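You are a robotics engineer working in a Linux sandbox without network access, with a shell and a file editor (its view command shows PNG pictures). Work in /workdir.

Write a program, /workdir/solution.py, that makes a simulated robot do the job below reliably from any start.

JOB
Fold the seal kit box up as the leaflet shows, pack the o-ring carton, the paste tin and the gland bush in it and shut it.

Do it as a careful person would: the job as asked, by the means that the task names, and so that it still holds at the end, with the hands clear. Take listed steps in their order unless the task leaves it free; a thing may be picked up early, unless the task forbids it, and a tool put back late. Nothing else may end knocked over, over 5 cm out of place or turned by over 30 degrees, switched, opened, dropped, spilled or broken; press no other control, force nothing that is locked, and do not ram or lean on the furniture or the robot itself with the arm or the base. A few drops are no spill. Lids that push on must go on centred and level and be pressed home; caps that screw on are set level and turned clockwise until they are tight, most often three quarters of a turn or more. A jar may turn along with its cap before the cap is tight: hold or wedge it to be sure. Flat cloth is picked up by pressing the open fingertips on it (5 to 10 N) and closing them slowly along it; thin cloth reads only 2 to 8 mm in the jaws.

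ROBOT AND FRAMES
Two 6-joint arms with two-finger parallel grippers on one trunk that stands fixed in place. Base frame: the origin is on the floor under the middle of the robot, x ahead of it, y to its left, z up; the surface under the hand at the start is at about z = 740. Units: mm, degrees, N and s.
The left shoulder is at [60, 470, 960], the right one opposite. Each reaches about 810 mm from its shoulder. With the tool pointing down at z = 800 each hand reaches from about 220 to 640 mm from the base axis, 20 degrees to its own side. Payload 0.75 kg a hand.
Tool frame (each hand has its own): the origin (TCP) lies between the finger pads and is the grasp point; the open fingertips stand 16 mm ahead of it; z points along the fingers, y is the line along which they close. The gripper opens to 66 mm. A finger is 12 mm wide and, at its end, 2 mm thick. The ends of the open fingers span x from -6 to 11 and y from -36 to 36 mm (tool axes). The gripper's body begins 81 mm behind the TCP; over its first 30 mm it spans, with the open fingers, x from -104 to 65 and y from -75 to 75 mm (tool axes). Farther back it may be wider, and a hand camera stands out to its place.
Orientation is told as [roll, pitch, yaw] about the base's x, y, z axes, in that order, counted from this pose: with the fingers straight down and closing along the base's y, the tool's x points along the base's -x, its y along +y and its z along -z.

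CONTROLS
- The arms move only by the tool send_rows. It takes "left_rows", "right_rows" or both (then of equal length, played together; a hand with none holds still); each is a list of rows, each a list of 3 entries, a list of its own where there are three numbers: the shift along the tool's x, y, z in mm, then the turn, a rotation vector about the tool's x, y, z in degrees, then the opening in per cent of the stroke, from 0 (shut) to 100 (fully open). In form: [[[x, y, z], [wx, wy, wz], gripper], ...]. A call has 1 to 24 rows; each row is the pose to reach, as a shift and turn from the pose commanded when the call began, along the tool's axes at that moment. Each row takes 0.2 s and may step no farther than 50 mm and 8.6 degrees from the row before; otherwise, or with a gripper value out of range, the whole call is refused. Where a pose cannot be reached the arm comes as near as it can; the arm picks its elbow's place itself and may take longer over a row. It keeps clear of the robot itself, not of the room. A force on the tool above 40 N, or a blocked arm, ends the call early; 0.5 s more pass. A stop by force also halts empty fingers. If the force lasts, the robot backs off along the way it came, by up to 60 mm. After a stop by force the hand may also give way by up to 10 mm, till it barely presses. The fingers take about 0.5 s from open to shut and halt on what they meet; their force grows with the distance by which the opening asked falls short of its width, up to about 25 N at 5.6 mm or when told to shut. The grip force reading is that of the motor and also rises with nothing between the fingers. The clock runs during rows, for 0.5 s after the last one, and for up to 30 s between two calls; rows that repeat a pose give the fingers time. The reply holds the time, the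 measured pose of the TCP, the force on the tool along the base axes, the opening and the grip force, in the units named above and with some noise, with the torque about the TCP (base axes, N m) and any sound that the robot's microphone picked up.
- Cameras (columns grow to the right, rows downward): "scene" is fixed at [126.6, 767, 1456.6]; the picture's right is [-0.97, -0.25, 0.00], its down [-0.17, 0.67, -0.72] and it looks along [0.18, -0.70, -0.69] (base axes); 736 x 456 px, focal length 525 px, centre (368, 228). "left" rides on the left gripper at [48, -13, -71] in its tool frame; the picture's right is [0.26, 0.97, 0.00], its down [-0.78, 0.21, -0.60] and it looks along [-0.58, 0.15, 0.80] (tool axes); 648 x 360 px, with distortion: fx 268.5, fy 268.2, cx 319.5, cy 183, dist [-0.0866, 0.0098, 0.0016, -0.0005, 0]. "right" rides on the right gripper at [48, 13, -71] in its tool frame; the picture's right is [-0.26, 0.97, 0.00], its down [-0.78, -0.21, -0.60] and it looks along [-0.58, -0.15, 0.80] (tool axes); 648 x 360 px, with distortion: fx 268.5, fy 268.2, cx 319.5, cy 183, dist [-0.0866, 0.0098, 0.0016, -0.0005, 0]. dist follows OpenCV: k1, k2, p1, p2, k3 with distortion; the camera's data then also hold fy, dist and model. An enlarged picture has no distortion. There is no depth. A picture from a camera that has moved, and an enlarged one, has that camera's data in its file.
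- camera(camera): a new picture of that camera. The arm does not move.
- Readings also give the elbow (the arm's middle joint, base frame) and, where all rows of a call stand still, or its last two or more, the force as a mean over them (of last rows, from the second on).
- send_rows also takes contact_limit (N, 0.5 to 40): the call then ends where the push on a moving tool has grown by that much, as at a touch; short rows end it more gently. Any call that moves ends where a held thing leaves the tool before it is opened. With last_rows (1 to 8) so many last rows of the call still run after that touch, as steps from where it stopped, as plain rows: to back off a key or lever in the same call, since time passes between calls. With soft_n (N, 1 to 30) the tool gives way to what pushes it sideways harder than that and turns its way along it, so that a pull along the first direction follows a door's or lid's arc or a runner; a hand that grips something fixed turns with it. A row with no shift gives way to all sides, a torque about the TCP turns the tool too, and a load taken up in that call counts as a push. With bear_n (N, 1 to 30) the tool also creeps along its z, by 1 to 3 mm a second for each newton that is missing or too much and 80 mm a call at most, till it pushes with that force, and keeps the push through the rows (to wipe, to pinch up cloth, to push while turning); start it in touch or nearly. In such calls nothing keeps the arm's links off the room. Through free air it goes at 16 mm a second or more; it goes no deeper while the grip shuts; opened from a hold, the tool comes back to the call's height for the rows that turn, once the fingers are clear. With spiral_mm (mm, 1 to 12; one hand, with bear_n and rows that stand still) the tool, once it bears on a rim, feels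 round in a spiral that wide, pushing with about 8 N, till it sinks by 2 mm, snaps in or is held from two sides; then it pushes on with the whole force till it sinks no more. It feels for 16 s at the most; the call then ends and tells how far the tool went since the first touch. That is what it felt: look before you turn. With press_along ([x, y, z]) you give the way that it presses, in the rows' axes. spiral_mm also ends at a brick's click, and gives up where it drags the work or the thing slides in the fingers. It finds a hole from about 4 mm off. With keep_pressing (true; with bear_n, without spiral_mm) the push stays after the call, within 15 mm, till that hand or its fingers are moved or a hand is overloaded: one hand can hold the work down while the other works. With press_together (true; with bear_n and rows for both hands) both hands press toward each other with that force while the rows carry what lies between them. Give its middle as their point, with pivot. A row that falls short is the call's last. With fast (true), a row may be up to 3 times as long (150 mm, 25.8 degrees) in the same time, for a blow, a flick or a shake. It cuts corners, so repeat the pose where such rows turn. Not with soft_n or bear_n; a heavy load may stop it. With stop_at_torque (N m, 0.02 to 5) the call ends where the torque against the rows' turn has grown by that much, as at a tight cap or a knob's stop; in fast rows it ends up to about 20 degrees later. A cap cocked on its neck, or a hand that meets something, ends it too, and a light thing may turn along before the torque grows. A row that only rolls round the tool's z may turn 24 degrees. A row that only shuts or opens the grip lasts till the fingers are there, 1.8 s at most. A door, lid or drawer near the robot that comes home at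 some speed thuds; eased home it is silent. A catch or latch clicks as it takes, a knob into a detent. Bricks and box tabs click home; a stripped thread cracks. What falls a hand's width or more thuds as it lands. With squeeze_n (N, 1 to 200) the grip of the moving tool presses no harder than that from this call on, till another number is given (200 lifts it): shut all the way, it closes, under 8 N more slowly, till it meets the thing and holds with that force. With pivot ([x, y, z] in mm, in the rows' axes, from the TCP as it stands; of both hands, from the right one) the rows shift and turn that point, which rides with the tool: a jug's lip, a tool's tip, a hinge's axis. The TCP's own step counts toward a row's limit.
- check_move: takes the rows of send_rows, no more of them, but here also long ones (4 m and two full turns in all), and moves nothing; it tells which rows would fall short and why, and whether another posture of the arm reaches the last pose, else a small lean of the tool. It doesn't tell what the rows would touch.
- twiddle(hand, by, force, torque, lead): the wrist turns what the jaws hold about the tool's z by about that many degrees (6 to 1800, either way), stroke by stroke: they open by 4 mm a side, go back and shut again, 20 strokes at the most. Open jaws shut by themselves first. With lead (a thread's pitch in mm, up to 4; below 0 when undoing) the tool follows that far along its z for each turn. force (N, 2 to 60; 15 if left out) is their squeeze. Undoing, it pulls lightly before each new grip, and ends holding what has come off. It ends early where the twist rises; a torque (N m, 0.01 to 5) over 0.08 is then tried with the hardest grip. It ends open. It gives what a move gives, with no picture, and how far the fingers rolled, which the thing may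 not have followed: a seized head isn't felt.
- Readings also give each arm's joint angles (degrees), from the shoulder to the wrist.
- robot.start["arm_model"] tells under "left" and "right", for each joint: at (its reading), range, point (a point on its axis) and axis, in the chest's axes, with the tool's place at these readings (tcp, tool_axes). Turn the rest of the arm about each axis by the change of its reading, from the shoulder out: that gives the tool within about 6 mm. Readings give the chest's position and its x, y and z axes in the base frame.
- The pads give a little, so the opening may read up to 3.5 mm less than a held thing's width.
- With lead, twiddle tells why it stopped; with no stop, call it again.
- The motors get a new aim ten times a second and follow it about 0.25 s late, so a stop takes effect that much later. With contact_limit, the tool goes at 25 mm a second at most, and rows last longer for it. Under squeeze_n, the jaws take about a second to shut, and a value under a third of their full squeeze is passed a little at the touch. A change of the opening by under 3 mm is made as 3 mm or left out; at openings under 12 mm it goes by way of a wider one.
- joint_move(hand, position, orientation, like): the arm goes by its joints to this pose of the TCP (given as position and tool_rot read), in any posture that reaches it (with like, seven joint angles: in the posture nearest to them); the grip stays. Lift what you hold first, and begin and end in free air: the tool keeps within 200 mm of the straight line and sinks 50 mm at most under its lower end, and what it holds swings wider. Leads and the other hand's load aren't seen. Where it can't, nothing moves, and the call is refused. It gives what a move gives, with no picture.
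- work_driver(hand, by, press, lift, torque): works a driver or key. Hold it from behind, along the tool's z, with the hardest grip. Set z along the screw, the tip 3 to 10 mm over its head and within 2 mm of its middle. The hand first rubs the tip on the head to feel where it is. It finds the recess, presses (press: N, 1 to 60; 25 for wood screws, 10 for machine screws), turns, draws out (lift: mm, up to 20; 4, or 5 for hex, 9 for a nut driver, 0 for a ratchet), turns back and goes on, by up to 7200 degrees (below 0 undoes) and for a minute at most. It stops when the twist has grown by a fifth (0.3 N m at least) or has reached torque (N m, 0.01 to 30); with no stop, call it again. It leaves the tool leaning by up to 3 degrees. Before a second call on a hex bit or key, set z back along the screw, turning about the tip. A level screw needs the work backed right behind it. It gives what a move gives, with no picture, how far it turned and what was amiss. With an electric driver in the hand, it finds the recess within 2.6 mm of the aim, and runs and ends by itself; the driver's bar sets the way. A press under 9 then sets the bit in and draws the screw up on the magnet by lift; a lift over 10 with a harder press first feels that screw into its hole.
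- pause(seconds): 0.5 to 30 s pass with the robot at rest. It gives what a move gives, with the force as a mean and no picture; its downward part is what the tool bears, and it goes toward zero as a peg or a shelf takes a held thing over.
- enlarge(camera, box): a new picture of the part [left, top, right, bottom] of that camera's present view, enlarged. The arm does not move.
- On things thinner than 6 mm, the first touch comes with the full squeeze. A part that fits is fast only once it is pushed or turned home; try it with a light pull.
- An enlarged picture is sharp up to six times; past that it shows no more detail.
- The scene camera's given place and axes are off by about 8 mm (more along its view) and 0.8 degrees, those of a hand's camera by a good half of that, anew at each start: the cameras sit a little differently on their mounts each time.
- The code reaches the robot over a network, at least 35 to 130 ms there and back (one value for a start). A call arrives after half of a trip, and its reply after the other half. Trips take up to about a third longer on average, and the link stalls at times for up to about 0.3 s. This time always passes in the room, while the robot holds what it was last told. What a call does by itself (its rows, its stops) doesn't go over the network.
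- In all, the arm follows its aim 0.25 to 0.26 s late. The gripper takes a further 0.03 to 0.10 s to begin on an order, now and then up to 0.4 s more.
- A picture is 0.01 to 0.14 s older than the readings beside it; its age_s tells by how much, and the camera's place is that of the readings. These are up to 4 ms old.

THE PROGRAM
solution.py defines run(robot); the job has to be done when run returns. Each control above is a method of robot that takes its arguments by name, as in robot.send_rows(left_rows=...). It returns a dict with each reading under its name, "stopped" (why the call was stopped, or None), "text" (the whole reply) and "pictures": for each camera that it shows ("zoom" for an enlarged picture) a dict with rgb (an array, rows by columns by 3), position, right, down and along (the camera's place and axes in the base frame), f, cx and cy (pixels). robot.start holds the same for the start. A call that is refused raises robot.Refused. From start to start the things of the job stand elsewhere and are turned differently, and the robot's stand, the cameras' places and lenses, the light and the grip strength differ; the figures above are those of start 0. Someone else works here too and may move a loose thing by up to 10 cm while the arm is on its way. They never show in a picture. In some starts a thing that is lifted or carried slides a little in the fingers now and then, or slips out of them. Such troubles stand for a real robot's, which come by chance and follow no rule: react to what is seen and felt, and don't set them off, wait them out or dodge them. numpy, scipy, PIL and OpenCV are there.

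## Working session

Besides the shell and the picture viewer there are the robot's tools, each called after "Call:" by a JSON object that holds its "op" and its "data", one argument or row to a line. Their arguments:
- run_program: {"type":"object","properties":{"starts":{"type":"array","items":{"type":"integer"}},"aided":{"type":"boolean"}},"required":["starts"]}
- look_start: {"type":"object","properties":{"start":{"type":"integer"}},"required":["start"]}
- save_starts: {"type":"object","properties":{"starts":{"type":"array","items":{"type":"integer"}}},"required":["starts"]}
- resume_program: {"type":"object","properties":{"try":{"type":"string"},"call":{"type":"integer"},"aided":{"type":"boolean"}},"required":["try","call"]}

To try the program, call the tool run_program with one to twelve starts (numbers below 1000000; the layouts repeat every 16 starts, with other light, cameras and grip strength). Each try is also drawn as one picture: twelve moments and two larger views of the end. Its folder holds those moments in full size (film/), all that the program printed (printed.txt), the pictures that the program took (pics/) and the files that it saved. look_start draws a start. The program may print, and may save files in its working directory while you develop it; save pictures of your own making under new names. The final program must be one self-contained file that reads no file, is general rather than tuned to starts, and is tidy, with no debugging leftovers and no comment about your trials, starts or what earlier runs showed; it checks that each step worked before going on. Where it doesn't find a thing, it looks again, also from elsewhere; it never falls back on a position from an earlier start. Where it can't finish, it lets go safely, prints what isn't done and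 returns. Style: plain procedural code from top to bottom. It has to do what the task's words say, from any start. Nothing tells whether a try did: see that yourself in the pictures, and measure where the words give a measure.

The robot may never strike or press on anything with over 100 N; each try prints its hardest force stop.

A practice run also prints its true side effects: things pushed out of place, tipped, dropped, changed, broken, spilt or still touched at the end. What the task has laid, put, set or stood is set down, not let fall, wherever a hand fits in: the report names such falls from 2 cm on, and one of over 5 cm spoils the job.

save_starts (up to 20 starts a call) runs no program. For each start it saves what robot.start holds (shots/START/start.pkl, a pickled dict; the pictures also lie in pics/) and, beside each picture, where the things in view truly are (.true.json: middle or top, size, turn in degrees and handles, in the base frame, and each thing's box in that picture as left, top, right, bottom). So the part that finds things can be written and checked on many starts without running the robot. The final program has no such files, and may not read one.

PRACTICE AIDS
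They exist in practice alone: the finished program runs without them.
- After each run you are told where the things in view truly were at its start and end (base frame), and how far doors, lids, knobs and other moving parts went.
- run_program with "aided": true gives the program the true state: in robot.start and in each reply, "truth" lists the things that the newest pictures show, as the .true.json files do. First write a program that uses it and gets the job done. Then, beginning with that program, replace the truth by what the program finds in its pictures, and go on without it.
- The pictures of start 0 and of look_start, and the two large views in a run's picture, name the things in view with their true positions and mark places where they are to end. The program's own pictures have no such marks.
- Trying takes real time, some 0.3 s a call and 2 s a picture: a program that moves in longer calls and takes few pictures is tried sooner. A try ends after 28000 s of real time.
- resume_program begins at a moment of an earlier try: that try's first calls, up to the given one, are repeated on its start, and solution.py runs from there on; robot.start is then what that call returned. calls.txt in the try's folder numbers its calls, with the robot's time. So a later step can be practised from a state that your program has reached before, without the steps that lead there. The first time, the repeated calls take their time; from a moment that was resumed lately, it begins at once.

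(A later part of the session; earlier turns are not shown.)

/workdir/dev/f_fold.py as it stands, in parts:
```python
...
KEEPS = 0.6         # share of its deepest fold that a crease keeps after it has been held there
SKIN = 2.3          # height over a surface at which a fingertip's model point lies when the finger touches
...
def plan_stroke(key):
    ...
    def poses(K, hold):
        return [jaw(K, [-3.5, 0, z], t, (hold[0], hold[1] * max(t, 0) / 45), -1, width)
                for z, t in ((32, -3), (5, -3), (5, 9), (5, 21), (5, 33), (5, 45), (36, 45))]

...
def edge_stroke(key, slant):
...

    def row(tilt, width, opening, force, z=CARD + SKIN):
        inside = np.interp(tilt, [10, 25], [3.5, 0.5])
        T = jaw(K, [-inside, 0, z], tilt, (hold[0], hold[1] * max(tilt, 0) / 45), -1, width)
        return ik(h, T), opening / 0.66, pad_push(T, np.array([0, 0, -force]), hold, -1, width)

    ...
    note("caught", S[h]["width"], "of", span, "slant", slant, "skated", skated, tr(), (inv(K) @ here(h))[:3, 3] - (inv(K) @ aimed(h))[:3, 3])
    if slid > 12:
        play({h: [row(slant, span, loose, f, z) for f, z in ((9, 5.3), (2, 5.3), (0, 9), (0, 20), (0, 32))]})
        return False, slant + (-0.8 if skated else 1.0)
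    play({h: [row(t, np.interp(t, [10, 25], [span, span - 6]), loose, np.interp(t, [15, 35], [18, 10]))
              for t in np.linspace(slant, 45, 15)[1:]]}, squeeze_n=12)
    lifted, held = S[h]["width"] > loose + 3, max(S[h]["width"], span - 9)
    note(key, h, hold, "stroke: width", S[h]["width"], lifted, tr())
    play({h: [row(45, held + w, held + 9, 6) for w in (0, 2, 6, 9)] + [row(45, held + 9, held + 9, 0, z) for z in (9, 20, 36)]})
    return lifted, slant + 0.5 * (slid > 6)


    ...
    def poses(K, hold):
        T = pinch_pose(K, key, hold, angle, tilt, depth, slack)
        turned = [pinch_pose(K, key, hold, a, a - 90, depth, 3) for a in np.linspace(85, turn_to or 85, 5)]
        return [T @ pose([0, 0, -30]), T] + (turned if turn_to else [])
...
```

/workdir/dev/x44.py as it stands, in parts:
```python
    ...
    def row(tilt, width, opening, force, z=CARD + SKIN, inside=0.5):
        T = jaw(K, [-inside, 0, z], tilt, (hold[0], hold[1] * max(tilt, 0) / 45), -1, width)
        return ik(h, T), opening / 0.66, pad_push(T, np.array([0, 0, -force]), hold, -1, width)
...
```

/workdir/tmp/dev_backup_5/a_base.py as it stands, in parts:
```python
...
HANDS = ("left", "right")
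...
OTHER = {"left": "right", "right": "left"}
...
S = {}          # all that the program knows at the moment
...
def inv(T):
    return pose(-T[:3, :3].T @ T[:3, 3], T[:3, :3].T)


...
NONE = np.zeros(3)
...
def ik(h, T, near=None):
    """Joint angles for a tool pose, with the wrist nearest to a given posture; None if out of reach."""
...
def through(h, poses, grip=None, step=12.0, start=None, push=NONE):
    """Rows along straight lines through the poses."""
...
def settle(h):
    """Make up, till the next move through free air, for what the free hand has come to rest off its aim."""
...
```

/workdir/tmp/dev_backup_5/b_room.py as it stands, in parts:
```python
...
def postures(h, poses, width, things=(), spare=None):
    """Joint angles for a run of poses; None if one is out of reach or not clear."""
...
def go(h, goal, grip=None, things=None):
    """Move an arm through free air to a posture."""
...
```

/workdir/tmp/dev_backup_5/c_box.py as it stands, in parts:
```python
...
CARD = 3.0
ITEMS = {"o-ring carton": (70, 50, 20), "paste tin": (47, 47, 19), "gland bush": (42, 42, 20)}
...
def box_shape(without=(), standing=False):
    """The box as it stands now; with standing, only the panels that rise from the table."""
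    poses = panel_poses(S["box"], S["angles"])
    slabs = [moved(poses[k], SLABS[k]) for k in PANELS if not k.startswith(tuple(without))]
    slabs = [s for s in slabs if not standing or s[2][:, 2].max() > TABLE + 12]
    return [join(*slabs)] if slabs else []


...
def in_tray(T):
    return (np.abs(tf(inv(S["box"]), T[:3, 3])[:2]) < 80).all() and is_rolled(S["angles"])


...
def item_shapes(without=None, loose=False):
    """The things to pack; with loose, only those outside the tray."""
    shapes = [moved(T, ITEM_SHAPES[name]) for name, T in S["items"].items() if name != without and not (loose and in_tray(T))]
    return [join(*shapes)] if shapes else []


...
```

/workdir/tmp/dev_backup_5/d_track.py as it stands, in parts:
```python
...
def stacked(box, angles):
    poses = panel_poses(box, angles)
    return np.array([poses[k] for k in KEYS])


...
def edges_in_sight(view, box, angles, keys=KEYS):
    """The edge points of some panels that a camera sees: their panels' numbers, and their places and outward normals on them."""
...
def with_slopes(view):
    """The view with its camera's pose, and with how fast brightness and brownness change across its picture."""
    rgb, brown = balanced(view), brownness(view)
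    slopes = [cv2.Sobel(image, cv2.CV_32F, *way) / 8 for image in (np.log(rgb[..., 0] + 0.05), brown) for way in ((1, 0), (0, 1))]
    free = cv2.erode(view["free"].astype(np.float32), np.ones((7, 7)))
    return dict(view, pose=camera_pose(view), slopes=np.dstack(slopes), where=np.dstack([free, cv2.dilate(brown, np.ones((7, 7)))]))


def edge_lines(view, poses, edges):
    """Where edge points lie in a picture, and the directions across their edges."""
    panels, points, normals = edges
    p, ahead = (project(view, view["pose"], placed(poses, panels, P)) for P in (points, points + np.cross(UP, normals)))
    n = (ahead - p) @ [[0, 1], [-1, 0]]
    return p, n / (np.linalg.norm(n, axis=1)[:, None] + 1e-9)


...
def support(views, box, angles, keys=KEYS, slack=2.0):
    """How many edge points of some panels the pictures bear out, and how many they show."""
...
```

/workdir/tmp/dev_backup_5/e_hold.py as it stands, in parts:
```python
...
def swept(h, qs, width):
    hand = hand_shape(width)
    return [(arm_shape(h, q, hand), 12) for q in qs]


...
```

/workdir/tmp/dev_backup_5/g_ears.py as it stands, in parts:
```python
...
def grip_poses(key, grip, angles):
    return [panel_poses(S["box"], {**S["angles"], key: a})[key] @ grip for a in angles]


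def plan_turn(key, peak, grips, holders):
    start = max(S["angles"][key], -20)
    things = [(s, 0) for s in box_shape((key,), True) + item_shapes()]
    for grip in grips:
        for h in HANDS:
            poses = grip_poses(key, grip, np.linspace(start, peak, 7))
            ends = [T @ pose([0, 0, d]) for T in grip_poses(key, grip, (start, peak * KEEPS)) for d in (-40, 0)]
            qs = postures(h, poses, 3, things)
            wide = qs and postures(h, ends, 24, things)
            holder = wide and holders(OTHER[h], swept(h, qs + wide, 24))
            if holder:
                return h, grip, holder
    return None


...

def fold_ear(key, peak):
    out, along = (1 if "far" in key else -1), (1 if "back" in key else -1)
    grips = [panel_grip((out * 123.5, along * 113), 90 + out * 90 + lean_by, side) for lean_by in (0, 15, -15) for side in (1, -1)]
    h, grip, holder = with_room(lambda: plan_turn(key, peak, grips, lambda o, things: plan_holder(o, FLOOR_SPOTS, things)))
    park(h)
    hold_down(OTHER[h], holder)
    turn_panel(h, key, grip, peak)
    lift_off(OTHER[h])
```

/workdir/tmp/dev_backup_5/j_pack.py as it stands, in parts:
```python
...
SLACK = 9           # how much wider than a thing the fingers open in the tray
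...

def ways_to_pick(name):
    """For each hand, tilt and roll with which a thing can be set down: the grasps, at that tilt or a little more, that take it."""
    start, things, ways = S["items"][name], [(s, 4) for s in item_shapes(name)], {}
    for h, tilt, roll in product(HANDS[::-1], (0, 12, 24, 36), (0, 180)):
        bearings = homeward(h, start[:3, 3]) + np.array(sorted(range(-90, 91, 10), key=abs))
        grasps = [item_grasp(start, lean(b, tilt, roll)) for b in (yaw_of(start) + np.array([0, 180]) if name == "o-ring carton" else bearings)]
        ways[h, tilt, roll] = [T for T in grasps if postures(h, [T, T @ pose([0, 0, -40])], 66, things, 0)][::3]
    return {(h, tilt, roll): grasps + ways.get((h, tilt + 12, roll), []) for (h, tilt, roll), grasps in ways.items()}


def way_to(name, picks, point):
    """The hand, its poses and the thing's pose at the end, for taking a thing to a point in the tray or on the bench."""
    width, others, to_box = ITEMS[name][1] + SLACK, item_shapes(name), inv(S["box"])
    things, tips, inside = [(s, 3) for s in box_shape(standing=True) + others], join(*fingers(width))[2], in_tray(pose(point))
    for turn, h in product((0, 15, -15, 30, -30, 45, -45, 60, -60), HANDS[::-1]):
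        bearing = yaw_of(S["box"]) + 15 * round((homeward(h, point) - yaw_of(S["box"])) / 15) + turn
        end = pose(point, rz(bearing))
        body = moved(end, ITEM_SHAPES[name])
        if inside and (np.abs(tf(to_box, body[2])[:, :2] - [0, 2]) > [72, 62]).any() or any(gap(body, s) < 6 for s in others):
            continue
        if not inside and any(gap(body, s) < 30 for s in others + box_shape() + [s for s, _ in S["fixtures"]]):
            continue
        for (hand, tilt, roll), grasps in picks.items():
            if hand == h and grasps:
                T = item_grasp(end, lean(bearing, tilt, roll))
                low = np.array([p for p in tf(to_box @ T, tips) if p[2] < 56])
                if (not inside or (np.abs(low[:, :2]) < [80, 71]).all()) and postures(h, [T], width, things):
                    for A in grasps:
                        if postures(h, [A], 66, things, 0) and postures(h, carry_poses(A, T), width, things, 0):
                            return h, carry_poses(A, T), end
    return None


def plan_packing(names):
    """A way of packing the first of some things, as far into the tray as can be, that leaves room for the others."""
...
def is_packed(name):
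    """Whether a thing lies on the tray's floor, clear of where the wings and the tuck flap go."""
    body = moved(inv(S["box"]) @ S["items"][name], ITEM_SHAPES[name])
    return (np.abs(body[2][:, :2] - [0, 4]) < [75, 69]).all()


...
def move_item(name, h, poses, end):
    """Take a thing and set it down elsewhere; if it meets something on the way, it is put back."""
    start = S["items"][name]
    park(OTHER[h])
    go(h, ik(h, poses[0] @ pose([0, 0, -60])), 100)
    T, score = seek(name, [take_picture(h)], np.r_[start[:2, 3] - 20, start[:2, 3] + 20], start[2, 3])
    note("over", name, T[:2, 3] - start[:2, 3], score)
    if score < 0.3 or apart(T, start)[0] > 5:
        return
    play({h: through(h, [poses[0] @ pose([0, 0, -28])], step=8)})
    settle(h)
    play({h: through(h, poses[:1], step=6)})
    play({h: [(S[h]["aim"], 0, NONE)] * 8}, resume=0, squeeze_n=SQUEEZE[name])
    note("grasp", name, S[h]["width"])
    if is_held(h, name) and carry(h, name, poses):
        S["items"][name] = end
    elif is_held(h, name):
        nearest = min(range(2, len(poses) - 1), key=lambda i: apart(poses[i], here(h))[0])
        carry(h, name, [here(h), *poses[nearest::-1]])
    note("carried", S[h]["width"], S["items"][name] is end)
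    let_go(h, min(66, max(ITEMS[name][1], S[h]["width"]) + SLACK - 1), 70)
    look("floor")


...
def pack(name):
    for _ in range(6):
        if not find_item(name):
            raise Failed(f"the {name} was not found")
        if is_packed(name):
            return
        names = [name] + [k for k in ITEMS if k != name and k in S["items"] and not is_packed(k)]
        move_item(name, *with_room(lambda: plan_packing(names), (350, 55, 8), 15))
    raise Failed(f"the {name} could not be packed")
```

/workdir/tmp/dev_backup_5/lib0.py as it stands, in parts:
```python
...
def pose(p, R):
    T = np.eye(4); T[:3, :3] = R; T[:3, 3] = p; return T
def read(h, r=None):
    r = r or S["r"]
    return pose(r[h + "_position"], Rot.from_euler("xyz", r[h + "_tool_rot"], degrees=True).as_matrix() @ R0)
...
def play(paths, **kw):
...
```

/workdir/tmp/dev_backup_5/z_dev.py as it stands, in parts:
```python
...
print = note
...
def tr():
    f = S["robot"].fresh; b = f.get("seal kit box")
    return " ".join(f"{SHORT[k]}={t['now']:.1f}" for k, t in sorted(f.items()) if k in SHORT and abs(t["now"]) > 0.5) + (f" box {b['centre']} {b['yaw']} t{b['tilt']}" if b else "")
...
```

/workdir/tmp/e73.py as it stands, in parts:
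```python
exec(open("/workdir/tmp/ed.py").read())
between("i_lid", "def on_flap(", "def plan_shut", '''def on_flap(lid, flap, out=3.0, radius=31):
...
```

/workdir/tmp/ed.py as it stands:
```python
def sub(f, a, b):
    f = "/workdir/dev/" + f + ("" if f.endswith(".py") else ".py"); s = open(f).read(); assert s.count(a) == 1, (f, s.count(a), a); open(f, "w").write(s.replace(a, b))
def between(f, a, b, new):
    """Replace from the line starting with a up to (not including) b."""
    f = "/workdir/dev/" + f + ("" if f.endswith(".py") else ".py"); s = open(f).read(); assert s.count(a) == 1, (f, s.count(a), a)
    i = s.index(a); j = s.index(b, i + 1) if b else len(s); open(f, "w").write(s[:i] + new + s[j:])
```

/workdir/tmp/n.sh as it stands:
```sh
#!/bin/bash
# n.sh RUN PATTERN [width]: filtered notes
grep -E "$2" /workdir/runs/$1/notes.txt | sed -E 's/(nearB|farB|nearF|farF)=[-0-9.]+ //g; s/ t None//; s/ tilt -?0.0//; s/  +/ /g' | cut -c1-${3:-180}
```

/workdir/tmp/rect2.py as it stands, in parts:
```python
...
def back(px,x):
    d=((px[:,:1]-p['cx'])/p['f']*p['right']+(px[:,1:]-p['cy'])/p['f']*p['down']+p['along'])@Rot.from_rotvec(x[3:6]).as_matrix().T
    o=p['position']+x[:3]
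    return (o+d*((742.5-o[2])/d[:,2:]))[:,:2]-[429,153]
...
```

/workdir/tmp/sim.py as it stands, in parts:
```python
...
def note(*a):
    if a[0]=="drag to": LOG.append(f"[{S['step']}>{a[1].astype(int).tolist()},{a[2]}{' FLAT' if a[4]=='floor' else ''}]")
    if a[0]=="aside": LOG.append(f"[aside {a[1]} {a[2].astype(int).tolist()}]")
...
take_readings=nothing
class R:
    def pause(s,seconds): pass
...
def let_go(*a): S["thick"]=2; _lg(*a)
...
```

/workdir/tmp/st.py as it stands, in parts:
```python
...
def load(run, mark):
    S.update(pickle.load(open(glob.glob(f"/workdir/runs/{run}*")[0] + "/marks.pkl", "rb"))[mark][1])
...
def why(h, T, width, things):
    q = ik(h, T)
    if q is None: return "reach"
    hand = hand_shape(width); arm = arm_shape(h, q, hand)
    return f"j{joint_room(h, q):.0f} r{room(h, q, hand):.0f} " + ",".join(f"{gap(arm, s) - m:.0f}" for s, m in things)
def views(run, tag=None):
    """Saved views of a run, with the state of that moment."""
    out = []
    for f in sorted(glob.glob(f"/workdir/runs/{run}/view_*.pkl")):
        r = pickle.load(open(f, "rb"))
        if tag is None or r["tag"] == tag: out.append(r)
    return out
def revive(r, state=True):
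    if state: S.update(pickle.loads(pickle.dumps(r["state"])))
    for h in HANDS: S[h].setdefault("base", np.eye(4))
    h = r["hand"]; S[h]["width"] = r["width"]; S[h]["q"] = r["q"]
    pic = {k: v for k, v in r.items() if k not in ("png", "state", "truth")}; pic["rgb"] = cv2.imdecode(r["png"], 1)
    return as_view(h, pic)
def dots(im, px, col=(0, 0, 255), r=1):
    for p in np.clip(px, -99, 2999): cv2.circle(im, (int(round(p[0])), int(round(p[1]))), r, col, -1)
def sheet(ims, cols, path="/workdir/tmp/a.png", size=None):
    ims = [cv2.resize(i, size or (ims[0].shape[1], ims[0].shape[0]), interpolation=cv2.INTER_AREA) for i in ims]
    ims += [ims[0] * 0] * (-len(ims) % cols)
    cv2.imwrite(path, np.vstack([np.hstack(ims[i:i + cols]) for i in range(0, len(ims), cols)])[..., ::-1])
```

```bash
cd /workdir && cat tmp/st.py; cat tmp/ed.py; tmp/n.sh 071_start127 "item|over|grasp|carried|TROUBLE|END|aside|drag" 200 | tail -22; for r in runs/071_*; do echo $r $(grep -c TROUBLE $r/notes.txt) $(grep -c "stopped:" $r/notes.txt) $(grep -c "shut?" $r/notes.txt) $(grep -c " hold r" $r/notes.txt); done; grep -h "stopped:" runs/071_*/notes.txt | cut -c1-110 | sed -E 's/[0-9]+/N/g' | sort | uniq -c
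```

```text
import sys, pickle, glob
exec("".join(open(f).read() for f in sorted(glob.glob("/workdir/dev/[a-y]_*.py"))))
np.set_printoptions(precision=1, suppress=True, linewidth=200)
note = print
def load(run, mark):
    S.update(pickle.load(open(glob.glob(f"/workdir/runs/{run}*")[0] + "/marks.pkl", "rb"))[mark][1])
def parked():
    for h in HANDS:
        spot = np.array([300, -260 * SIDE[h], 1010]); S[h]["aim"] = ik(h, tip_at(spot, lean(homeward(h, spot), 15)))
def why(h, T, width, things):
    q = ik(h, T)
    if q is None: return "reach"
    hand = hand_shape(width); arm = arm_shape(h, q, hand)
    return f"j{joint_room(h, q):.0f} r{room(h, q, hand):.0f} " + ",".join(f"{gap(arm, s) - m:.0f}" for s, m in things)
def views(run, tag=None):
    """Saved views of a run, with the state of that moment."""
    out = []
    for f in sorted(glob.glob(f"/workdir/runs/{run}/view_*.pkl")):
        r = pickle.load(open(f, "rb"))
        if tag is None or r["tag"] == tag: out.append(r)
    return out
def revive(r, state=True):
    if state: S.update(pickle.loads(pickle.dumps(r["state"])))
    for h in HANDS: S[h].setdefault("base", np.eye(4))
    h = r["hand"]; S[h]["width"] = r["width"]; S[h]["q"] = r["q"]
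    pic = {k: v for k, v in r.items() if k not in ("png", "state", "truth")}; pic["rgb"] = cv2.imdecode(r["png"], 1)
    return as_view(h, pic)
def dots(im, px, col=(0, 0, 255), r=1):
    for p in np.clip(px, -99, 2999): cv2.circle(im, (int(round(p[0])), int(round(p[1]))), r, col, -1)
def sheet(ims, cols, path="/workdir/tmp/a.png", size=None):
    ims = [cv2.resize(i, size or (ims[0].shape[1], ims[0].shape[0]), interpolation=cv2.INTER_AREA) for i in ims]
    ims += [ims[0] * 0] * (-len(ims) % cols)
    cv2.imwrite(path, np.vstack([np.hstack(ims[i:i + cols]) for i in range(0, len(ims), cols)])[..., ::-1])
def sub(f, a, b):
    f = "/workdir/dev/" + f + ("" if f.endswith(".py") else ".py"); s = open(f).read(); assert s.count(a) == 1, (f, s.count(a), a); open(f, "w").write(s.replace(a, b))
def between(f, a, b, new):
    """Replace from the line starting with a up to (not including) b."""
    f = "/workdir/dev/" + f + ("" if f.endswith(".py") else ".py"); s = open(f).read(); assert s.count(a) == 1, (f, s.count(a), a)
    i = s.index(a); j = s.index(b, i + 1) if b else len(s); open(f, "w").write(s[:i] + new + s[j:])
drag to [395. 200.] 3 by far left
drag to [375. 80.] 26 by far left
#287 over r at [-14. -84.2 73.8] err [ 1.9 -4.9 -0.4] F [-7.1 -4.4 2.8] w 33.9 | front=89.2 inner=20.7 near=86.6 far=88.6 top=1.9 box [373.0, 80.0, 741.0] 26.0 t0
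drag to [345. 120.] 20 by far left
#342 over r at [ 4.3 -66.8 65.2] err [-0.1 -1.2 -1.1] F [-6.9 -5.8 2.5] w 33.9 | front=89.5 inner=84.8 near=89.8 far=90.5 top=94.4 box [345.0, 116.0, 741.0] 21.0 t0
drag to [405. 70.] 3 by far left
item o-ring carton 0 [280.9 -57. ] 0.73424137
over o-ring carton [1.4 0.2] 0.74717635
grasp o-ring carton 49.2
carried 49.2 True
item o-ring carton 0 [450.2 100.3] 0.6258978
TROUBLE there is no place on the bench where the hands can do the next step
item o-ring carton 0 [451.1 100.5] 0.6758057
TROUBLE there is no place on the bench where the hands can do the next step
item o-ring carton 0 [451.2 100.3] 0.68407625
TROUBLE there is no place on the bench where the hands can do the next step
END there is no place on the bench where the hands can do the next step
runs/071_start100 0 1 1 1
runs/071_start103 0 1 1 1
runs/071_start118 0 2 1 1
runs/071_start120 3 0 0 0
runs/071_start123 2 2 1 1
runs/071_start125 0 1 1 1
runs/071_start126 0 1 1 1
runs/071_start127 3 0 0 0
runs/071_start137 0 1 1 1
runs/071_start98 0 2 1 1
      1 stopped: stopped in row N (left hand): the force on the tool passed its limit at N N (the readings are from a
     10 stopped: stopped in row N (right hand): the held thing left the tool; the commanded pose is now the measured o
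```

```bash
cd /workdir && tmp/n.sh 071_start123 "TROUBLE|stopped|look|MARK" 170 | grep -B4 -A3 TROUBLE; echo; grep -n -B8 -A6 "force on the tool" runs/071_start126/notes.txt | cut -c1-150; cat > tmp/q6.py <<'E'
exec(open("/workdir/tmp/st.py").read())
load("071_start127", "end")
name="o-ring carton"
print(inv(S["box"]) @ S["items"][name], S["angles"])
picks = ways_to_pick(name)
print({k: len(v) for k, v in picks.items()})
for (h,tilt,roll), gs in picks.items():
    for A in gs[:2]:
        print(h,tilt,roll, why(h, A, 66, [(s, 3) for s in box_shape(standing=True)]), why(h, A, 59, [(s, 3) for s in box_shape(standing=True)]))
E
timeout 120 python3 tmp/q6.py
```

```text
look 8 far back ear call 210 clear 0.83 box [372.9 212.1 740. ] 4.6 near=88 far=78 || OFF 0.3 -1.2 0.4 farB:0/-17
look 9 far back ear call 223 clear 0.83 box [372.8 212.1 740. ] 4.6 near=88 far=78 || OFF 0.2 -0.9 0.4 farB:-1/-20
look 10 far back ear call 239 clear 0.83 box [372.3 210.8 740. ] 4.5 near=88 far=78 || OFF 0.6 -0.9 0.4 farB:-0/-23
look 11 far back ear call 253 clear 0.83 box [372. 210.4 740. ] 4.5 near=88 far=78 || OFF 0.4 -0.9 0.4 farB:-0/-22
TROUBLE the far back ear panel does not stay up
look 12 floor call 258 clear 0.82 box [372. 210.4 740. ] 4.5 near=88 far=78 || OFF 0.2 -0.9 0.3 farB:0/-22
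look 13 far back ear call 276 clear 0.83 box [372.2 211.2 740. ] 4.5 near=88 far=78 || OFF -0.2 -0.6 0.1 farB:0/-23
look 14 far back ear call 292 clear 0.83 box [372.4 211. 740. ] 4.5 near=88 far=78 || OFF 0.1 -0.6 0.1 farB:-0/-22
look 15 far back ear call 308 clear 0.83 box [372.6 211.2 740. ] 4.4 near=88 far=78 || OFF 0.1 -0.8 0.3 farB:-0/-21
look 16 far back ear call 324 clear 0.84 box [372.3 210.9 740. ] 4.5 near=88 far=90 || OFF 0.1 -0.7 0.1 farB:-1/-17
TROUBLE the far back ear panel does not stay up
look 17 floor call 329 clear 0.83 box [372.3 210.7 740. ] 4.5 near=88 far=90 || OFF 0.2 -0.9 0.2 farB:-1/-17
look 18 far back ear call 351 clear 0.83 box [373.2 210.5 740. ] 4.2 near=87 far=89 || OFF 0.4 -0.9 0.2 
look 19 near back ear call 371 clear 0.81 box [374.2 210.7 740. ] 4.2 near=88 far=89 || OFF 0.1 -1.0 0.4 

106-#320 f12 r at [-13.5 -66.8  54.2] err [ 2.1 -3.4 -5.5] F [-1.  -3.3  9. ] w 34.5 | front=90.5 inner=60.6 nearB=88.0 nearF=90.1 near=88.1 farB=88.2
107-#321 f13 r at [-19.  -63.9  43.3] err [ -3.4  -1.5 -11.8] F [-1.7 -2.   6.7] w 34.5 | front=86.1 inner=59.3 nearB=88.0 nearF=89.3 near=88.4 farB=8
108-#322 down r at [-19.7 -72.8  31.7] err [-4.1 -2.1 -4.2] F [-9.4 -8.2  7. ] w 26.1 | front=89.8 inner=62.7 nearB=88.0 nearF=89.6 near=88.7 farB=88.
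109-#323 down r at [-16.9 -72.3  28.1] err [-1.3 -4.2 -1.9] F [-10.4  -9.9   7.1] w 25.8 | front=90.5 inner=62.1 nearB=88.0 nearF=90.1 near=89.0 farB=
110-#324 down r at [-14.7 -71.9  24.9] err [ 0.9 -4.1  1.8] F [-10.4 -10.4   7.3] w 25.8 | front=90.5 inner=61.3 nearB=88.0 nearF=90.0 near=89.1 farB=
111-#325 down r at [-12.6 -71.9  21.4] err [ 3.  -3.9  5.4] F [-10.1 -10.1   6.2] w 25.8 | front=90.5 inner=60.8 nearB=88.0 nearF=90.0 near=89.5 farB=
112-#326 sink0 r at [-12.5 -71.9  21.2] err [ 3.2 -3.9  5.2] F [ -9.3 -11.5   7.8] w 25.8 | front=90.5 inner=60.7 nearB=88.0 nearF=90.0 near=89.5 farB
113-#327 up3 r at [-12.6 -74.3  21. ] err [ 3.  -6.3  1.9] F [5.7 1.8 1.3] w 20.1 | front=90.5 inner=72.1 nearB=88.0 nearF=90.0 near=89.6 farB=88.2 fa
114:stopped: stopped in row 3 (left hand): the force on the tool passed its limit at 45 N (the readings are from after the stop); the commanded pose i
115-#328 up7 r at [-12.9 -75.5  21.6] err [0. 0. 0.] F [ 0.1 -0.   1.8] w 18.0 | front=90.2 inner=80.9 nearB=88.0 nearF=89.7 near=89.5 farB=88.2 farF=
116-#329 up11 r at [ -8.2 -76.9  28.8] err [ 7.4 -8.9  1.7] F [ 5.1 -0.3 -7. ] w 12.3 | back=2.5 front=90.3 inner=102.5 nearB=88.0 nearF=89.8 near=89.
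117-#330 up15 r at [ -8.2 -78.6  30.6] err [  7.4 -10.6  -0.5] F [ -2.7  -6.  -11.3] w 8.7 | back=3.1 front=89.7 inner=104.4 nearB=88.0 nearF=89.6 nea
118-#331 seat r at [-10.6 -80.9  23.1] err [-2.4 -2.5 -7.5] F [ 4.   3.8 -0.5] w 8.7 | front=89.7 inner=101.5 nearB=88.0 nearF=89.6 near=88.9 farB=88.
119-catch up left True 1.8 0.4
120-#338 ridge0 l at [ 69.3 -76.6  58.6] err [0.5 0.2 1.7] F [-7.5 10.1  1.9] w 0.0 | front=89.7 inner=101.1 nearB=88.0 nearF=89.6 near=88.9 farB=88.2
[[ 1.   0.   0.  42.4]
 [-0.   1.   0.  24.3]
 [ 0.   0.   1.   3. ]
 [ 0.   0.   0.   1. ]] {'floor': 0.0, 'front': np.float64(89.44138047510916), 'top': np.float64(89.68585783341187), 'inner': np.float64(89.70342383832325), 'back': np.float64(36.1088519124062), 'lid': 0.0, 'flap': np.float64(75.8183048463755), 'far': np.float64(89.5873156162749), 'far front ear': np.float64(89.7), 'far back ear': np.float64(86.66795241803744), 'far wing': np.float64(85.13904164360528), 'near': np.float64(89.79594413439558), 'near front ear': np.float64(89.7), 'near back ear': np.float64(87.21721121941546), 'near wing': np.float64(86.82518399882638)}
{('right', 0, 0): 0, ('right', 0, 180): 0, ('right', 12, 0): 0, ('right', 12, 180): 0, ('right', 24, 0): 0, ('right', 24, 180): 0, ('right', 36, 0): 0, ('right', 36, 180): 0, ('left', 0, 0): 2, ('left', 0, 180): 2, ('left', 12, 0): 2, ('left', 12, 180): 2, ('left', 24, 0): 2, ('left', 24, 180): 2, ('left', 36, 0): 1, ('left', 36, 180): 1}
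left 0 0 j19 r72 -2 j19 r72 2
left 0 0 j12 r51 -2 j12 r51 2
left 0 180 j18 r48 -2 j18 r48 2
left 0 180 j11 r18 -2 j11 r18 2
left 12 0 j12 r51 -2 j12 r51 2
left 12 0 j26 r51 -1 j26 r51 2
left 12 180 j11 r18 -2 j11 r18 2
left 12 180 j26 r63 -1 j26 r63 2
left 24 0 j26 r51 -1 j26 r51 2
left 24 0 j26 r32 -1 j26 r32 3
left 24 180 j26 r63 -1 j26 r63 2
left 24 180 j26 r32 -1 j26 r32 3
left 36 0 j26 r32 -1 j26 r32 3
left 36 180 j26 r32 -1 j26 r32 3
```

```bash
cd /workdir && sed -n '/^look 5 /,/^look 19 /p' runs/071_start123/notes.txt | grep -v "^fits\|^caught" | cut -c1-210
```

```text
look 5 near call 149 t None clear 0.84 box [395.5 199.1 740. ] 2.9 tilt -0.0 near=24 far=90 farF=-24 || OFF 0.1 -0.5 0.3 farB:-1/-24
near pinch: width 3.6 depth 14 back=0.6 nearF=0.9 near=68.5 farB=-24.0 far=90.1 box [400.0, 206.0, 744.0] 3.0 t2
pressed 10 3.9 137.7 [ 2.   0.4 14. ] nearB=-3.8 nearF=-3.8 near=139.1 farB=-24.0 farF=-23.7 far=90.1 box [394.0, 208.0, 741.0] 3.0 t0
pressed 13 4.6 140.0 [ 2.2 -1.5 19.3] nearB=-11.5 nearF=-11.3 near=142.3 farB=-24.0 farF=-23.7 far=90.1 box [394.0, 208.0, 741.0] 3.0 t0
pressed 16 5.0 141.5 [-1.6  1.1 23.7] nearB=-15.8 nearF=-15.7 near=144.1 farB=-24.0 farF=-23.7 far=90.1 box [394.0, 208.0, 741.0] 3.0 t0
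pressed 19 5.6 143.8 [-0.6  0.1 24.2] nearB=-21.1 nearF=-20.9 near=146.1 farB=-24.0 farF=-23.7 far=90.1 box [394.0, 208.0, 741.0] 3.0 t0
pressed 22 5.9 144.7 [ 3.6 -2.7 26. ] nearB=-24.5 nearF=-24.2 near=147.3 farB=-24.0 farF=-23.7 far=90.1 box [394.0, 208.0, 741.0] 3.0 t0
pressed 25 6.2 145.8 [-0.1  0.8 27.7] nearB=-27.8 nearF=-27.5 near=148.4 farB=-24.0 farF=-23.7 far=90.1 box [394.0, 208.0, 741.0] 3.0 t0
pressed 18 6.5 146.9 [ 3.1 -1.6 10.7] nearB=-32.6 nearF=-32.2 near=149.1 farB=-24.0 farF=-23.7 far=90.1 box [394.0, 208.0, 741.0] 3.0 t0
pressed 18.0 6.4 146.4 [ 2.6 -0.6 10.5] nearB=-32.1 nearF=-31.6 near=148.7 farB=-24.0 farF=-23.7 far=90.1 box [394.0, 208.0, 741.0] 3.0 t0
pressed 18.0 6.3 146.1 [ 2.6 -0.3 10.9] nearB=-31.5 nearF=-31.0 near=148.5 farB=-24.0 farF=-23.7 far=90.1 box [394.0, 208.0, 741.0] 3.0 t0
pressed 18.0 6.3 146.1 [ 2.4 -0.5 11. ] nearB=-30.9 nearF=-30.4 near=148.4 farB=-24.0 farF=-23.7 far=90.1 box [394.0, 208.0, 741.0] 3.0 t0
pressed 18.0 6.3 146.0 [ 0.5  0.2 10.7] nearB=-30.4 nearF=-29.9 near=148.2 farB=-23.9 farF=-23.7 far=90.1 box [394.0, 208.0, 741.0] 3.0 t0
pressed 18.0 6.3 146.0 [ 0.6  0.2 10.5] nearB=-30.0 nearF=-29.5 near=148.1 farB=-23.9 farF=-23.7 far=90.1 box [394.0, 208.0, 741.0] 3.0 t0
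look 6 near call 182 t None clear 0.83 box [397.8 200.7 740. ] 2.6 tilt -0.0 near=88 far=90 nearF=-14 farF=-24 nearB=-16 || OFF 0.2 -0.9 0.3 farB:-1/-24
MARK near call 182 t None
MARK fold_sides call 182 t None
drag to [370. 210.] 5 by far left
far pinch: width 2.0 depth 14 nearB=-15.3 nearF=-15.0 near=88.4 farB=-23.9 farF=-23.7 far=89.0 box [395.0, 207.0, 741.0] 3.0 t0
look 7 far call 193 t None clear 0.83 box [372.7 212.4 740. ] 4.6 tilt -0.0 near=88 far=90 nearF=-14 farF=-24 nearB=-17 || OFF 0.4 -0.9 0.4 farB:-1/-24
far back ear left pinched 0.0 nearF=-15.0 near=88.3 farB=-8.8 farF=-23.6 far=78.7 box [368.0, 219.0, 741.0] 5.0 t0
look 8 far back ear call 210 t None clear 0.83 box [372.9 212.1 740. ] 4.6 tilt -0.0 near=88 far=78 nearF=-14 farF=-24 nearB=-16 || OFF 0.3 -1.2 0.4 farB:0/-17
far back ear left pinched 0.0 nearF=-15.0 near=88.3 farB=-11.3 farF=-23.6 far=78.6 box [368.0, 219.0, 741.0] 5.0 t0
look 9 far back ear call 223 t None clear 0.83 box [372.8 212.1 740. ] 4.6 tilt -0.0 near=88 far=78 nearF=-14 farF=-24 nearB=-15 || OFF 0.2 -0.9 0.4 farB:-1/-20
far back ear left pinched 0.0 nearF=-15.0 near=88.3 farB=-12.3 farF=-23.6 far=78.5 box [368.0, 218.0, 741.0] 5.0 t0
look 10 far back ear call 239 t None clear 0.83 box [372.3 210.8 740. ] 4.5 tilt -0.0 near=88 far=78 nearF=-14 farF=-24 nearB=-15 || OFF 0.6 -0.9 0.4 farB:-0/-23
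far back ear left pinched 0.0 nearF=-15.0 near=88.3 farB=-13.6 farF=-23.6 far=78.2 box [367.0, 217.0, 742.0] 5.0 t0
look 11 far back ear call 253 t None clear 0.83 box [372.  210.4 740. ] 4.5 tilt -0.0 near=88 far=78 nearF=-14 farF=-24 nearB=-16 || OFF 0.4 -0.9 0.4 farB:-0/-22
TROUBLE the far back ear panel does not stay up
look 12 floor call 258 t None clear 0.82 box [372.  210.4 740. ] 4.5 tilt -0.0 near=88 far=78 nearF=-14 farF=-24 nearB=-17 || OFF 0.2 -0.9 0.3 farB:0/-22
far back ear left pinched 0.0 nearF=-15.0 near=88.3 farB=-14.7 farF=-23.6 far=78.5 top=0.6 box [367.0, 217.0, 741.0] 5.0 t0
look 13 far back ear call 276 t None clear 0.83 box [372.2 211.2 740. ] 4.5 tilt -0.0 near=88 far=78 nearF=-14 farF=-24 nearB=-16 || OFF -0.2 -0.6 0.1 farB:0/-23
far back ear left pinched 0.0 nearF=-15.0 near=88.3 farB=-11.8 farF=-23.6 far=78.6 top=0.6 box [367.0, 217.0, 741.0] 5.0 t0
look 14 far back ear call 292 t None clear 0.83 box [372.4 211.  740. ] 4.5 tilt -0.0 near=88 far=78 nearF=-14 farF=-24 nearB=-16 || OFF 0.1 -0.6 0.1 farB:-0/-22
far back ear left pinched 0.0 nearF=-15.0 near=88.3 farB=-12.4 farF=-23.5 far=78.5 top=0.6 box [368.0, 218.0, 741.0] 5.0 t0
look 15 far back ear call 308 t None clear 0.83 box [372.6 211.2 740. ] 4.4 tilt -0.0 near=88 far=78 nearF=-14 farF=-24 nearB=-16 || OFF 0.1 -0.8 0.3 farB:-0/-21
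far back ear left pinched 0.0 nearF=-15.0 near=88.3 farB=-13.9 farF=-23.5 far=78.5 top=0.6 box [367.0, 217.0, 741.0] 5.0 t0
look 16 far back ear call 324 t None clear 0.84 box [372.3 210.9 740. ] 4.5 tilt -0.0 near=88 far=90 nearF=-14 farF=-24 nearB=-16 || OFF 0.1 -0.7 0.1 farB:-1/-17
TROUBLE the far back ear panel does not stay up
look 17 floor call 329 t None clear 0.83 box [372.3 210.7 740. ] 4.5 tilt -0.0 near=88 far=90 nearF=-14 farF=-24 nearB=-17 || OFF 0.2 -0.9 0.2 farB:-1/-17
far back ear left pinched 2.0 nearF=-15.0 near=88.3 farB=-2.0 farF=-23.4 far=88.3 top=0.6 box [367.0, 217.0, 741.0] 5.0 t0
held 2.0 nearB=-15.3 nearF=-15.0 near=88.3 farB=149.3 farF=-23.4 far=88.7 top=0.6 box [368.0, 217.0, 741.0] 5.0 t0
look 18 far back ear call 351 t None clear 0.83 box [373.2 210.5 740. ] 4.2 tilt -0.0 near=87 far=89 nearF=-14 farF=-24 nearB=-17 farB=89 || OFF 0.4 -0.9 0.2 
near back ear left pinched 2.0 nearB=-16.8 nearF=-15.0 near=87.8 farF=-23.4 far=89.3 top=0.6 box [368.0, 217.0, 741.0] 5.0 t0
held 2.2 nearB=148.2 nearF=-15.0 near=91.2 farB=89.3 farF=-23.4 far=89.3 top=0.6 box [368.0, 217.0, 742.0] 5.0 t0
look 19 near back ear call 371 t None clear 0.81 box [374.2 210.7 740. ] 4.2 tilt -0.0 near=88 far=89 nearF=-15 farF=-24 nearB=88 farB=89 || OFF 0.1 -1.0 0.4 
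```

```bash
cd /workdir && cat > tmp/q7.py <<'E'
exec(open("/workdir/tmp/st.py").read())
vs = views("071_start123", (8, "far back ear"))
L = pickle.load(open("/workdir/runs/071_start123/look_008.pkl", "rb"))
V = [with_slopes(revive(r)) for r in vs]
S["box"], S["angles"] = L["est"]
ims = []
for v in V:
    im = v["rgb"].copy()
    for ang, col in ((S["angles"], (255, 0, 0)), (dict(S["angles"], **{"far back ear": -17}), (0, 255, 0))):
        e = edges_in_sight(v, S["box"], ang, ["far back ear"]); p, n = edge_lines(v, stacked(S["box"], ang), e); dots(im, p, col)
    ims += [v["rgb"], im]
sheet(ims, 2)
for a in np.arange(-35, 15, 2.5): print(a, [np.round(support([v], S["box"], dict(S["angles"], **{"far back ear": a}), ["far back ear"]), 1) for v in V])
E
timeout 200 python3 tmp/q7.py
```

```text
-35.0 [array([5.9, 9. ]), array([10.2, 14. ])]
-32.5 [array([6.4, 9. ]), array([10.8, 14. ])]
-30.0 [array([7., 9.]), array([11.7, 14. ])]
-27.5 [array([7.5, 9. ]), array([12.3, 14. ])]
-25.0 [array([7.8, 9. ]), array([12.6, 14. ])]
-22.5 [array([7.9, 9. ]), array([14.4, 16. ])]
-20.0 [array([7.9, 9. ]), array([15.3, 17. ])]
-17.5 [array([7.9, 9. ]), array([14.5, 16. ])]
-15.0 [array([8., 9.]), array([15.4, 17. ])]
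-12.5 [array([ 8.8, 10. ]), array([14.9, 17. ])]
-10.0 [array([ 8.3, 10. ]), array([14.5, 18. ])]
-7.5 [array([ 8.8, 10. ]), array([14.8, 18. ])]
-5.0 [array([10.3, 12. ]), array([15.1, 18. ])]
-2.5 [array([12.4, 14. ]), array([14.9, 18. ])]
0.0 [array([15.3, 17. ]), array([14.8, 18. ])]
2.5 [array([15.3, 17. ]), array([15.5, 19. ])]
5.0 [array([16.4, 19. ]), array([15.2, 19. ])]
7.5 [array([15.8, 20. ]), array([14.9, 20. ])]
10.0 [array([13.8, 20. ]), array([12.9, 20. ])]
12.5 [array([12.7, 20. ]), array([12.2, 21. ])]
```

View /workdir/tmp/a.png

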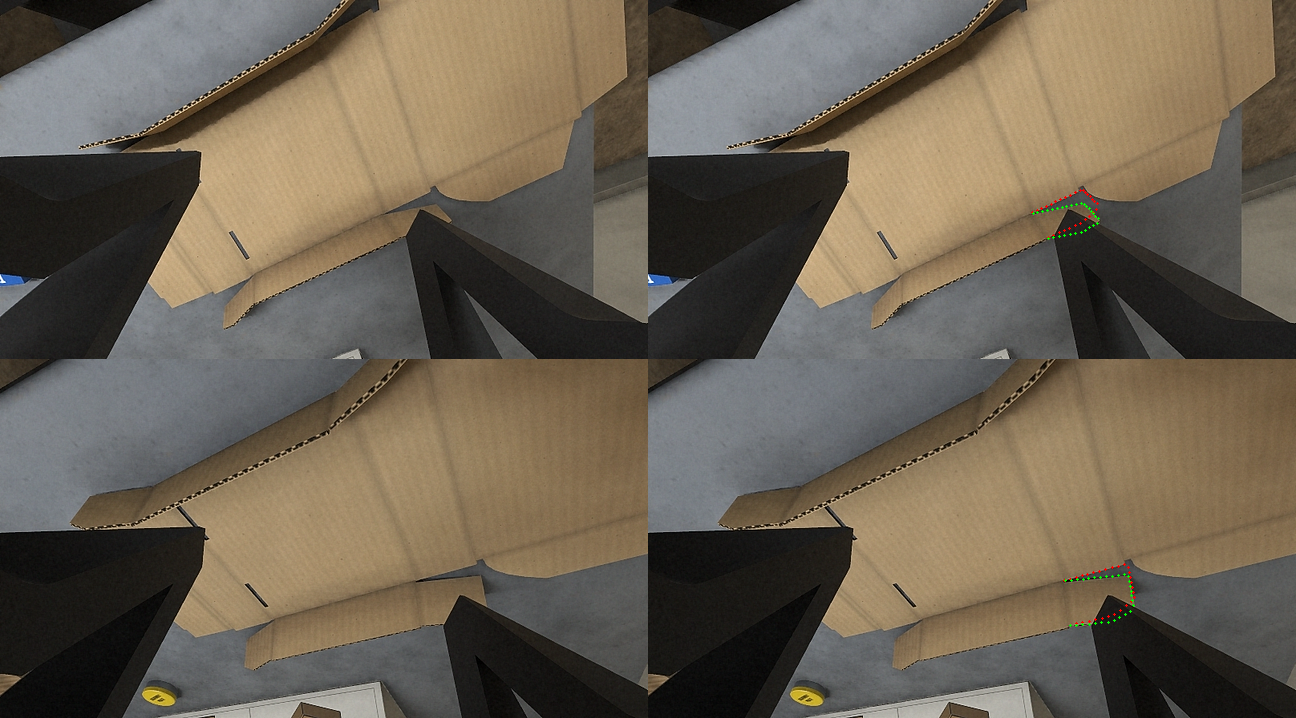

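```bash
cd /workdir && cp -r dev tmp/dev_backup_6 && cat > tmp/e1.py <<'E'
exec(open("/workdir/tmp/ed.py").read())
sub("f_fold", "(5, 33), (5, 45), (36, 45))]", "(5, 33), (5, 45), (36, 20))]")
sub("f_fold", """    def row(tilt, width, opening, force, z=CARD + SKIN):
        inside = np.interp(tilt, [10, 25], [3.5, 0.5])
""", """    def row(tilt, width, opening, force, z=CARD + SKIN, clear=0.0):
        inside = np.interp(tilt, [10, 25], [3.5, 0.5]) + clear
""")
sub("f_fold", """    play({h: [row(45, held + w, held + 9, 6) for w in (0, 2, 6, 9)] + [row(45, held + 9, held + 9, 0, z) for z in (9, 20, 36)]})
""", """    play({h: [row(45, held + w, held + 9, 6) for w in (0, 2, 6, 9)]})
    play({h: [row(t, wide, wide, 6, clear=2) for t in (40, 40, 35, 30, 25, 20)] + [row(20, wide, wide, 0, z, 1) for z in (9, 20, 36)]})
""")
between("g_ears", "def plan_turn(", "def fold_ear(", '''def rest_angle(key):
    """Where an ear is taken; one that has not been folded yet leans outward a little."""
    return S["angles"][key] if S["angles"][key] > 10 else -12.0


def plan_turn(key, peak, grips, holders):
    things = [(s, 0) for s in box_shape((key,), True) + item_shapes()]
    for grip in grips:
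        first, last = ([T @ pose([0, 0, d]) for d in (-40, 0)] for T in grip_poses(key, grip, (rest_angle(key), peak * KEEPS)))
        for h in HANDS:
            turn = postures(h, grip_poses(key, grip, np.linspace(rest_angle(key), peak, 7)), 3, things)
            take = turn and postures(h, first, 42, things)
            leave = take and postures(h, last, 24, things)
            holder = leave and holders(OTHER[h], swept(h, turn + leave, 24) + swept(h, take, 42))
            if holder:
                return h, grip, holder
    return None


def turn_panel(h, key, grip, peak):
    """Take a panel by its faces, turn it far past its place, keep it there till the crease sets, and ease it back."""
    start = rest_angle(key)
    T = grip_poses(key, grip, [start])[0]
    go(h, ik(h, T @ pose([0, 0, -40])), 42 / 0.66)
    play({h: through(h, [T @ pose([0, 0, -22])], step=8)})
    settle(h)
    play({h: through(h, [T], step=7) + [(ik(h, T), 0, NONE)] * 5}, squeeze_n=200)
    note(key, h, "pinched", S[h]["width"], tr())
    if 0.8 < S[h]["width"] < 7 and play({h: through(h, grip_poses(key, grip, np.linspace(start, peak, 24)[1:]), step=30)}):
        take_readings(S["robot"].pause(seconds=20))
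        note("held", S[h]["width"], tr())
        play({h: through(h, grip_poses(key, grip, np.linspace(peak, peak * KEEPS, 10)[1:]), step=30)})
        S["angles"][key] = KEEPS * peak
    let_go(h, 24)


''')
sub("j_pack", '''def ways_to_pick(name):''', '''def open_width(name):
    """How far the fingers open to take a thing."""
    return ITEMS[name][1] + SLACK if in_tray(S["items"][name]) else 66


def ways_to_pick(name):''')
sub("j_pack", "[T, T @ pose([0, 0, -40])], 66, things, 0)]", "[T, T @ pose([0, 0, -40])], open_width(name), things, 0)]")
sub("j_pack", "if postures(h, [A], 66, things, 0) and", "if postures(h, [A], open_width(name), things, 0) and")
sub("j_pack", "play({h: through(h, [poses[0] @ pose([0, 0, -28])], step=8)})", "play({h: through(h, [poses[0] @ pose([0, 0, -28])], open_width(name) / 0.66, step=8)})")
sub("j_pack", "- [0, 4]) < [75, 69]).all()", "- [0, 7]) < [78, 73]).all()")
sub("j_pack", """        if is_packed(name):
            return
        names""", """        if is_packed(name) or in_tray(S["items"][name]) and not plan_packing([name]):
            return
        names""")
E
python3 tmp/e1.py && cat tmp/sim.py | head -70; grep -h "^item" runs/071_*/notes.txt | wc -l
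```

```text
"""Planning only: runs the job on a layout with ideal arms and an ideal box."""
exec(open('/workdir/tmp/st.py').read())
import json, time
LEAF=json.load(open("/workdir/tmp/leaf.json"))
def nothing(*a,**k): pass
mark=show=snap=nothing; tr=lambda:""; _p=print; print=nothing; LOG=[]
def note(*a):
    if a[0]=="drag to": LOG.append(f"[{S['step']}>{a[1].astype(int).tolist()},{a[2]}{' FLAT' if a[4]=='floor' else ''}]")
    if a[0]=="aside": LOG.append(f"[aside {a[1]} {a[2].astype(int).tolist()}]")
def follow(targets,resume,**k):
    for h in targets:
        S[h]["q"]=S[h]["aim"]; S[h]["width"]=max(S.get("thick",2),S[h]["grip"]*.66)
        if joint_room(h,S[h]["q"])<-4: LOG.append(f"!JOINT{h[0]}:{S['step']}")
    return True
take_readings=nothing
class R:
    def pause(s,seconds): pass
def view_box(h,ways,key,whole=False,_v=view_box):
    v=_v(h,ways,key,whole)
    if not v: LOG.append(f"!NOVIEW{h[0]}{len(ways)}:{key}")
    return v
def with_slopes(v): return v
def note_truth(key): pass
def track(views,key,box,a):
    a=dict(a)
    if key=="inner" and a["front"]<10: a.update(inner=19,top=1)
    elif key in FLAPS and a[key]<16: a[key]=22
    return 1,0.8,box,a
def find_item(name): return True
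take_picture=nothing
def seek(name,*a,**k): S["thick"]=ITEMS[name][1]*(S["angles"]["lid"]<50); return S["items"][name],float(S["angles"]["lid"]<50)
_seat=seat
def seat(*a):
    S["fake"]=S.get("fake",0)+1; S["clicks"]+=2; S["thick"]=8.5; _seat(*a)
    if S["fake"]==1: S["angles"].update(front=52,top=41,inner=48)
_lg=let_go
def let_go(*a): S["thick"]=2; _lg(*a)
for f in ("edge_stroke","overfold","fold_ear","raise_front","roll_front","roll_again","press_ridge","rock","pack","shut_lid"):
    def wrap(g,f=f):
        def w(*a): S["thick"]=8.5 if f=="rock" else 2; S["step"]=f[:6]+(":"+"".join(x[0] for x in a[0].split()) if a and isinstance(a[0],str) else ""); return g(*a)
        return w
    globals()[f]=wrap(globals()[f])
def setup(st):
    S.clear(); r=R(); r.start=pickle.load(open(f'/workdir/shots/{st}/start.pkl','rb')); S["robot"]=r
    S.update(robot=r,angles=dict.fromkeys(PANELS,0.0),spare=0,step="",picks={},clicks=0,clearness=.75)
    for h in HANDS: S[h]=dict(offset=np.zeros(6),base=np.eye(4),q=PARKED[h],width=66,grip=100,force=NONE,seat=inv(read_pose(h,r.start))@given_pose(r.start["pictures"][h])); rebase(h)
    th={t["name"]:t for c in ("scene","left","right") for t in json.load(open(f"/workdir/shots/{st}/pics/000_{c}.true.json"))["things"]}
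    P=lambda t:pose([*t["centre"][:2],740],rz(t["yaw"]))
    S["box"]=P(th["seal kit box"]); S["items"]={k:P(th[k]) for k in ITEMS}
    S["fixtures"]=fixture_shapes(pose([*LEAF[str(st)][:2],740],rz(LEAF[str(st)][2])),pose(np.array(th["jack ram"]["centre"])*[1,1,0]+[80,-10,769])); S["left end"]=box_shape()[0][2][:,1].max()
if __name__=="__main__":
  for st in map(int,sys.argv[1:]):
    setup(st); LOG.clear(); t=time.time()
    try:
        for _,step in STEPS[2:]: step()
        res="ok"
    except Failed as e:
        res=f"FAIL {S['step']} {e} at {footing()[:2,3]} {yaw_of(footing()):.0f}"; pickle.dump({k:v for k,v in S.items() if k!="robot"},open(f"/workdir/tmp/fail{st}.pkl","wb"))
    _p(st,res,f"{time.time()-t:.0f}s"," ".join(LOG),flush=True)
57
```

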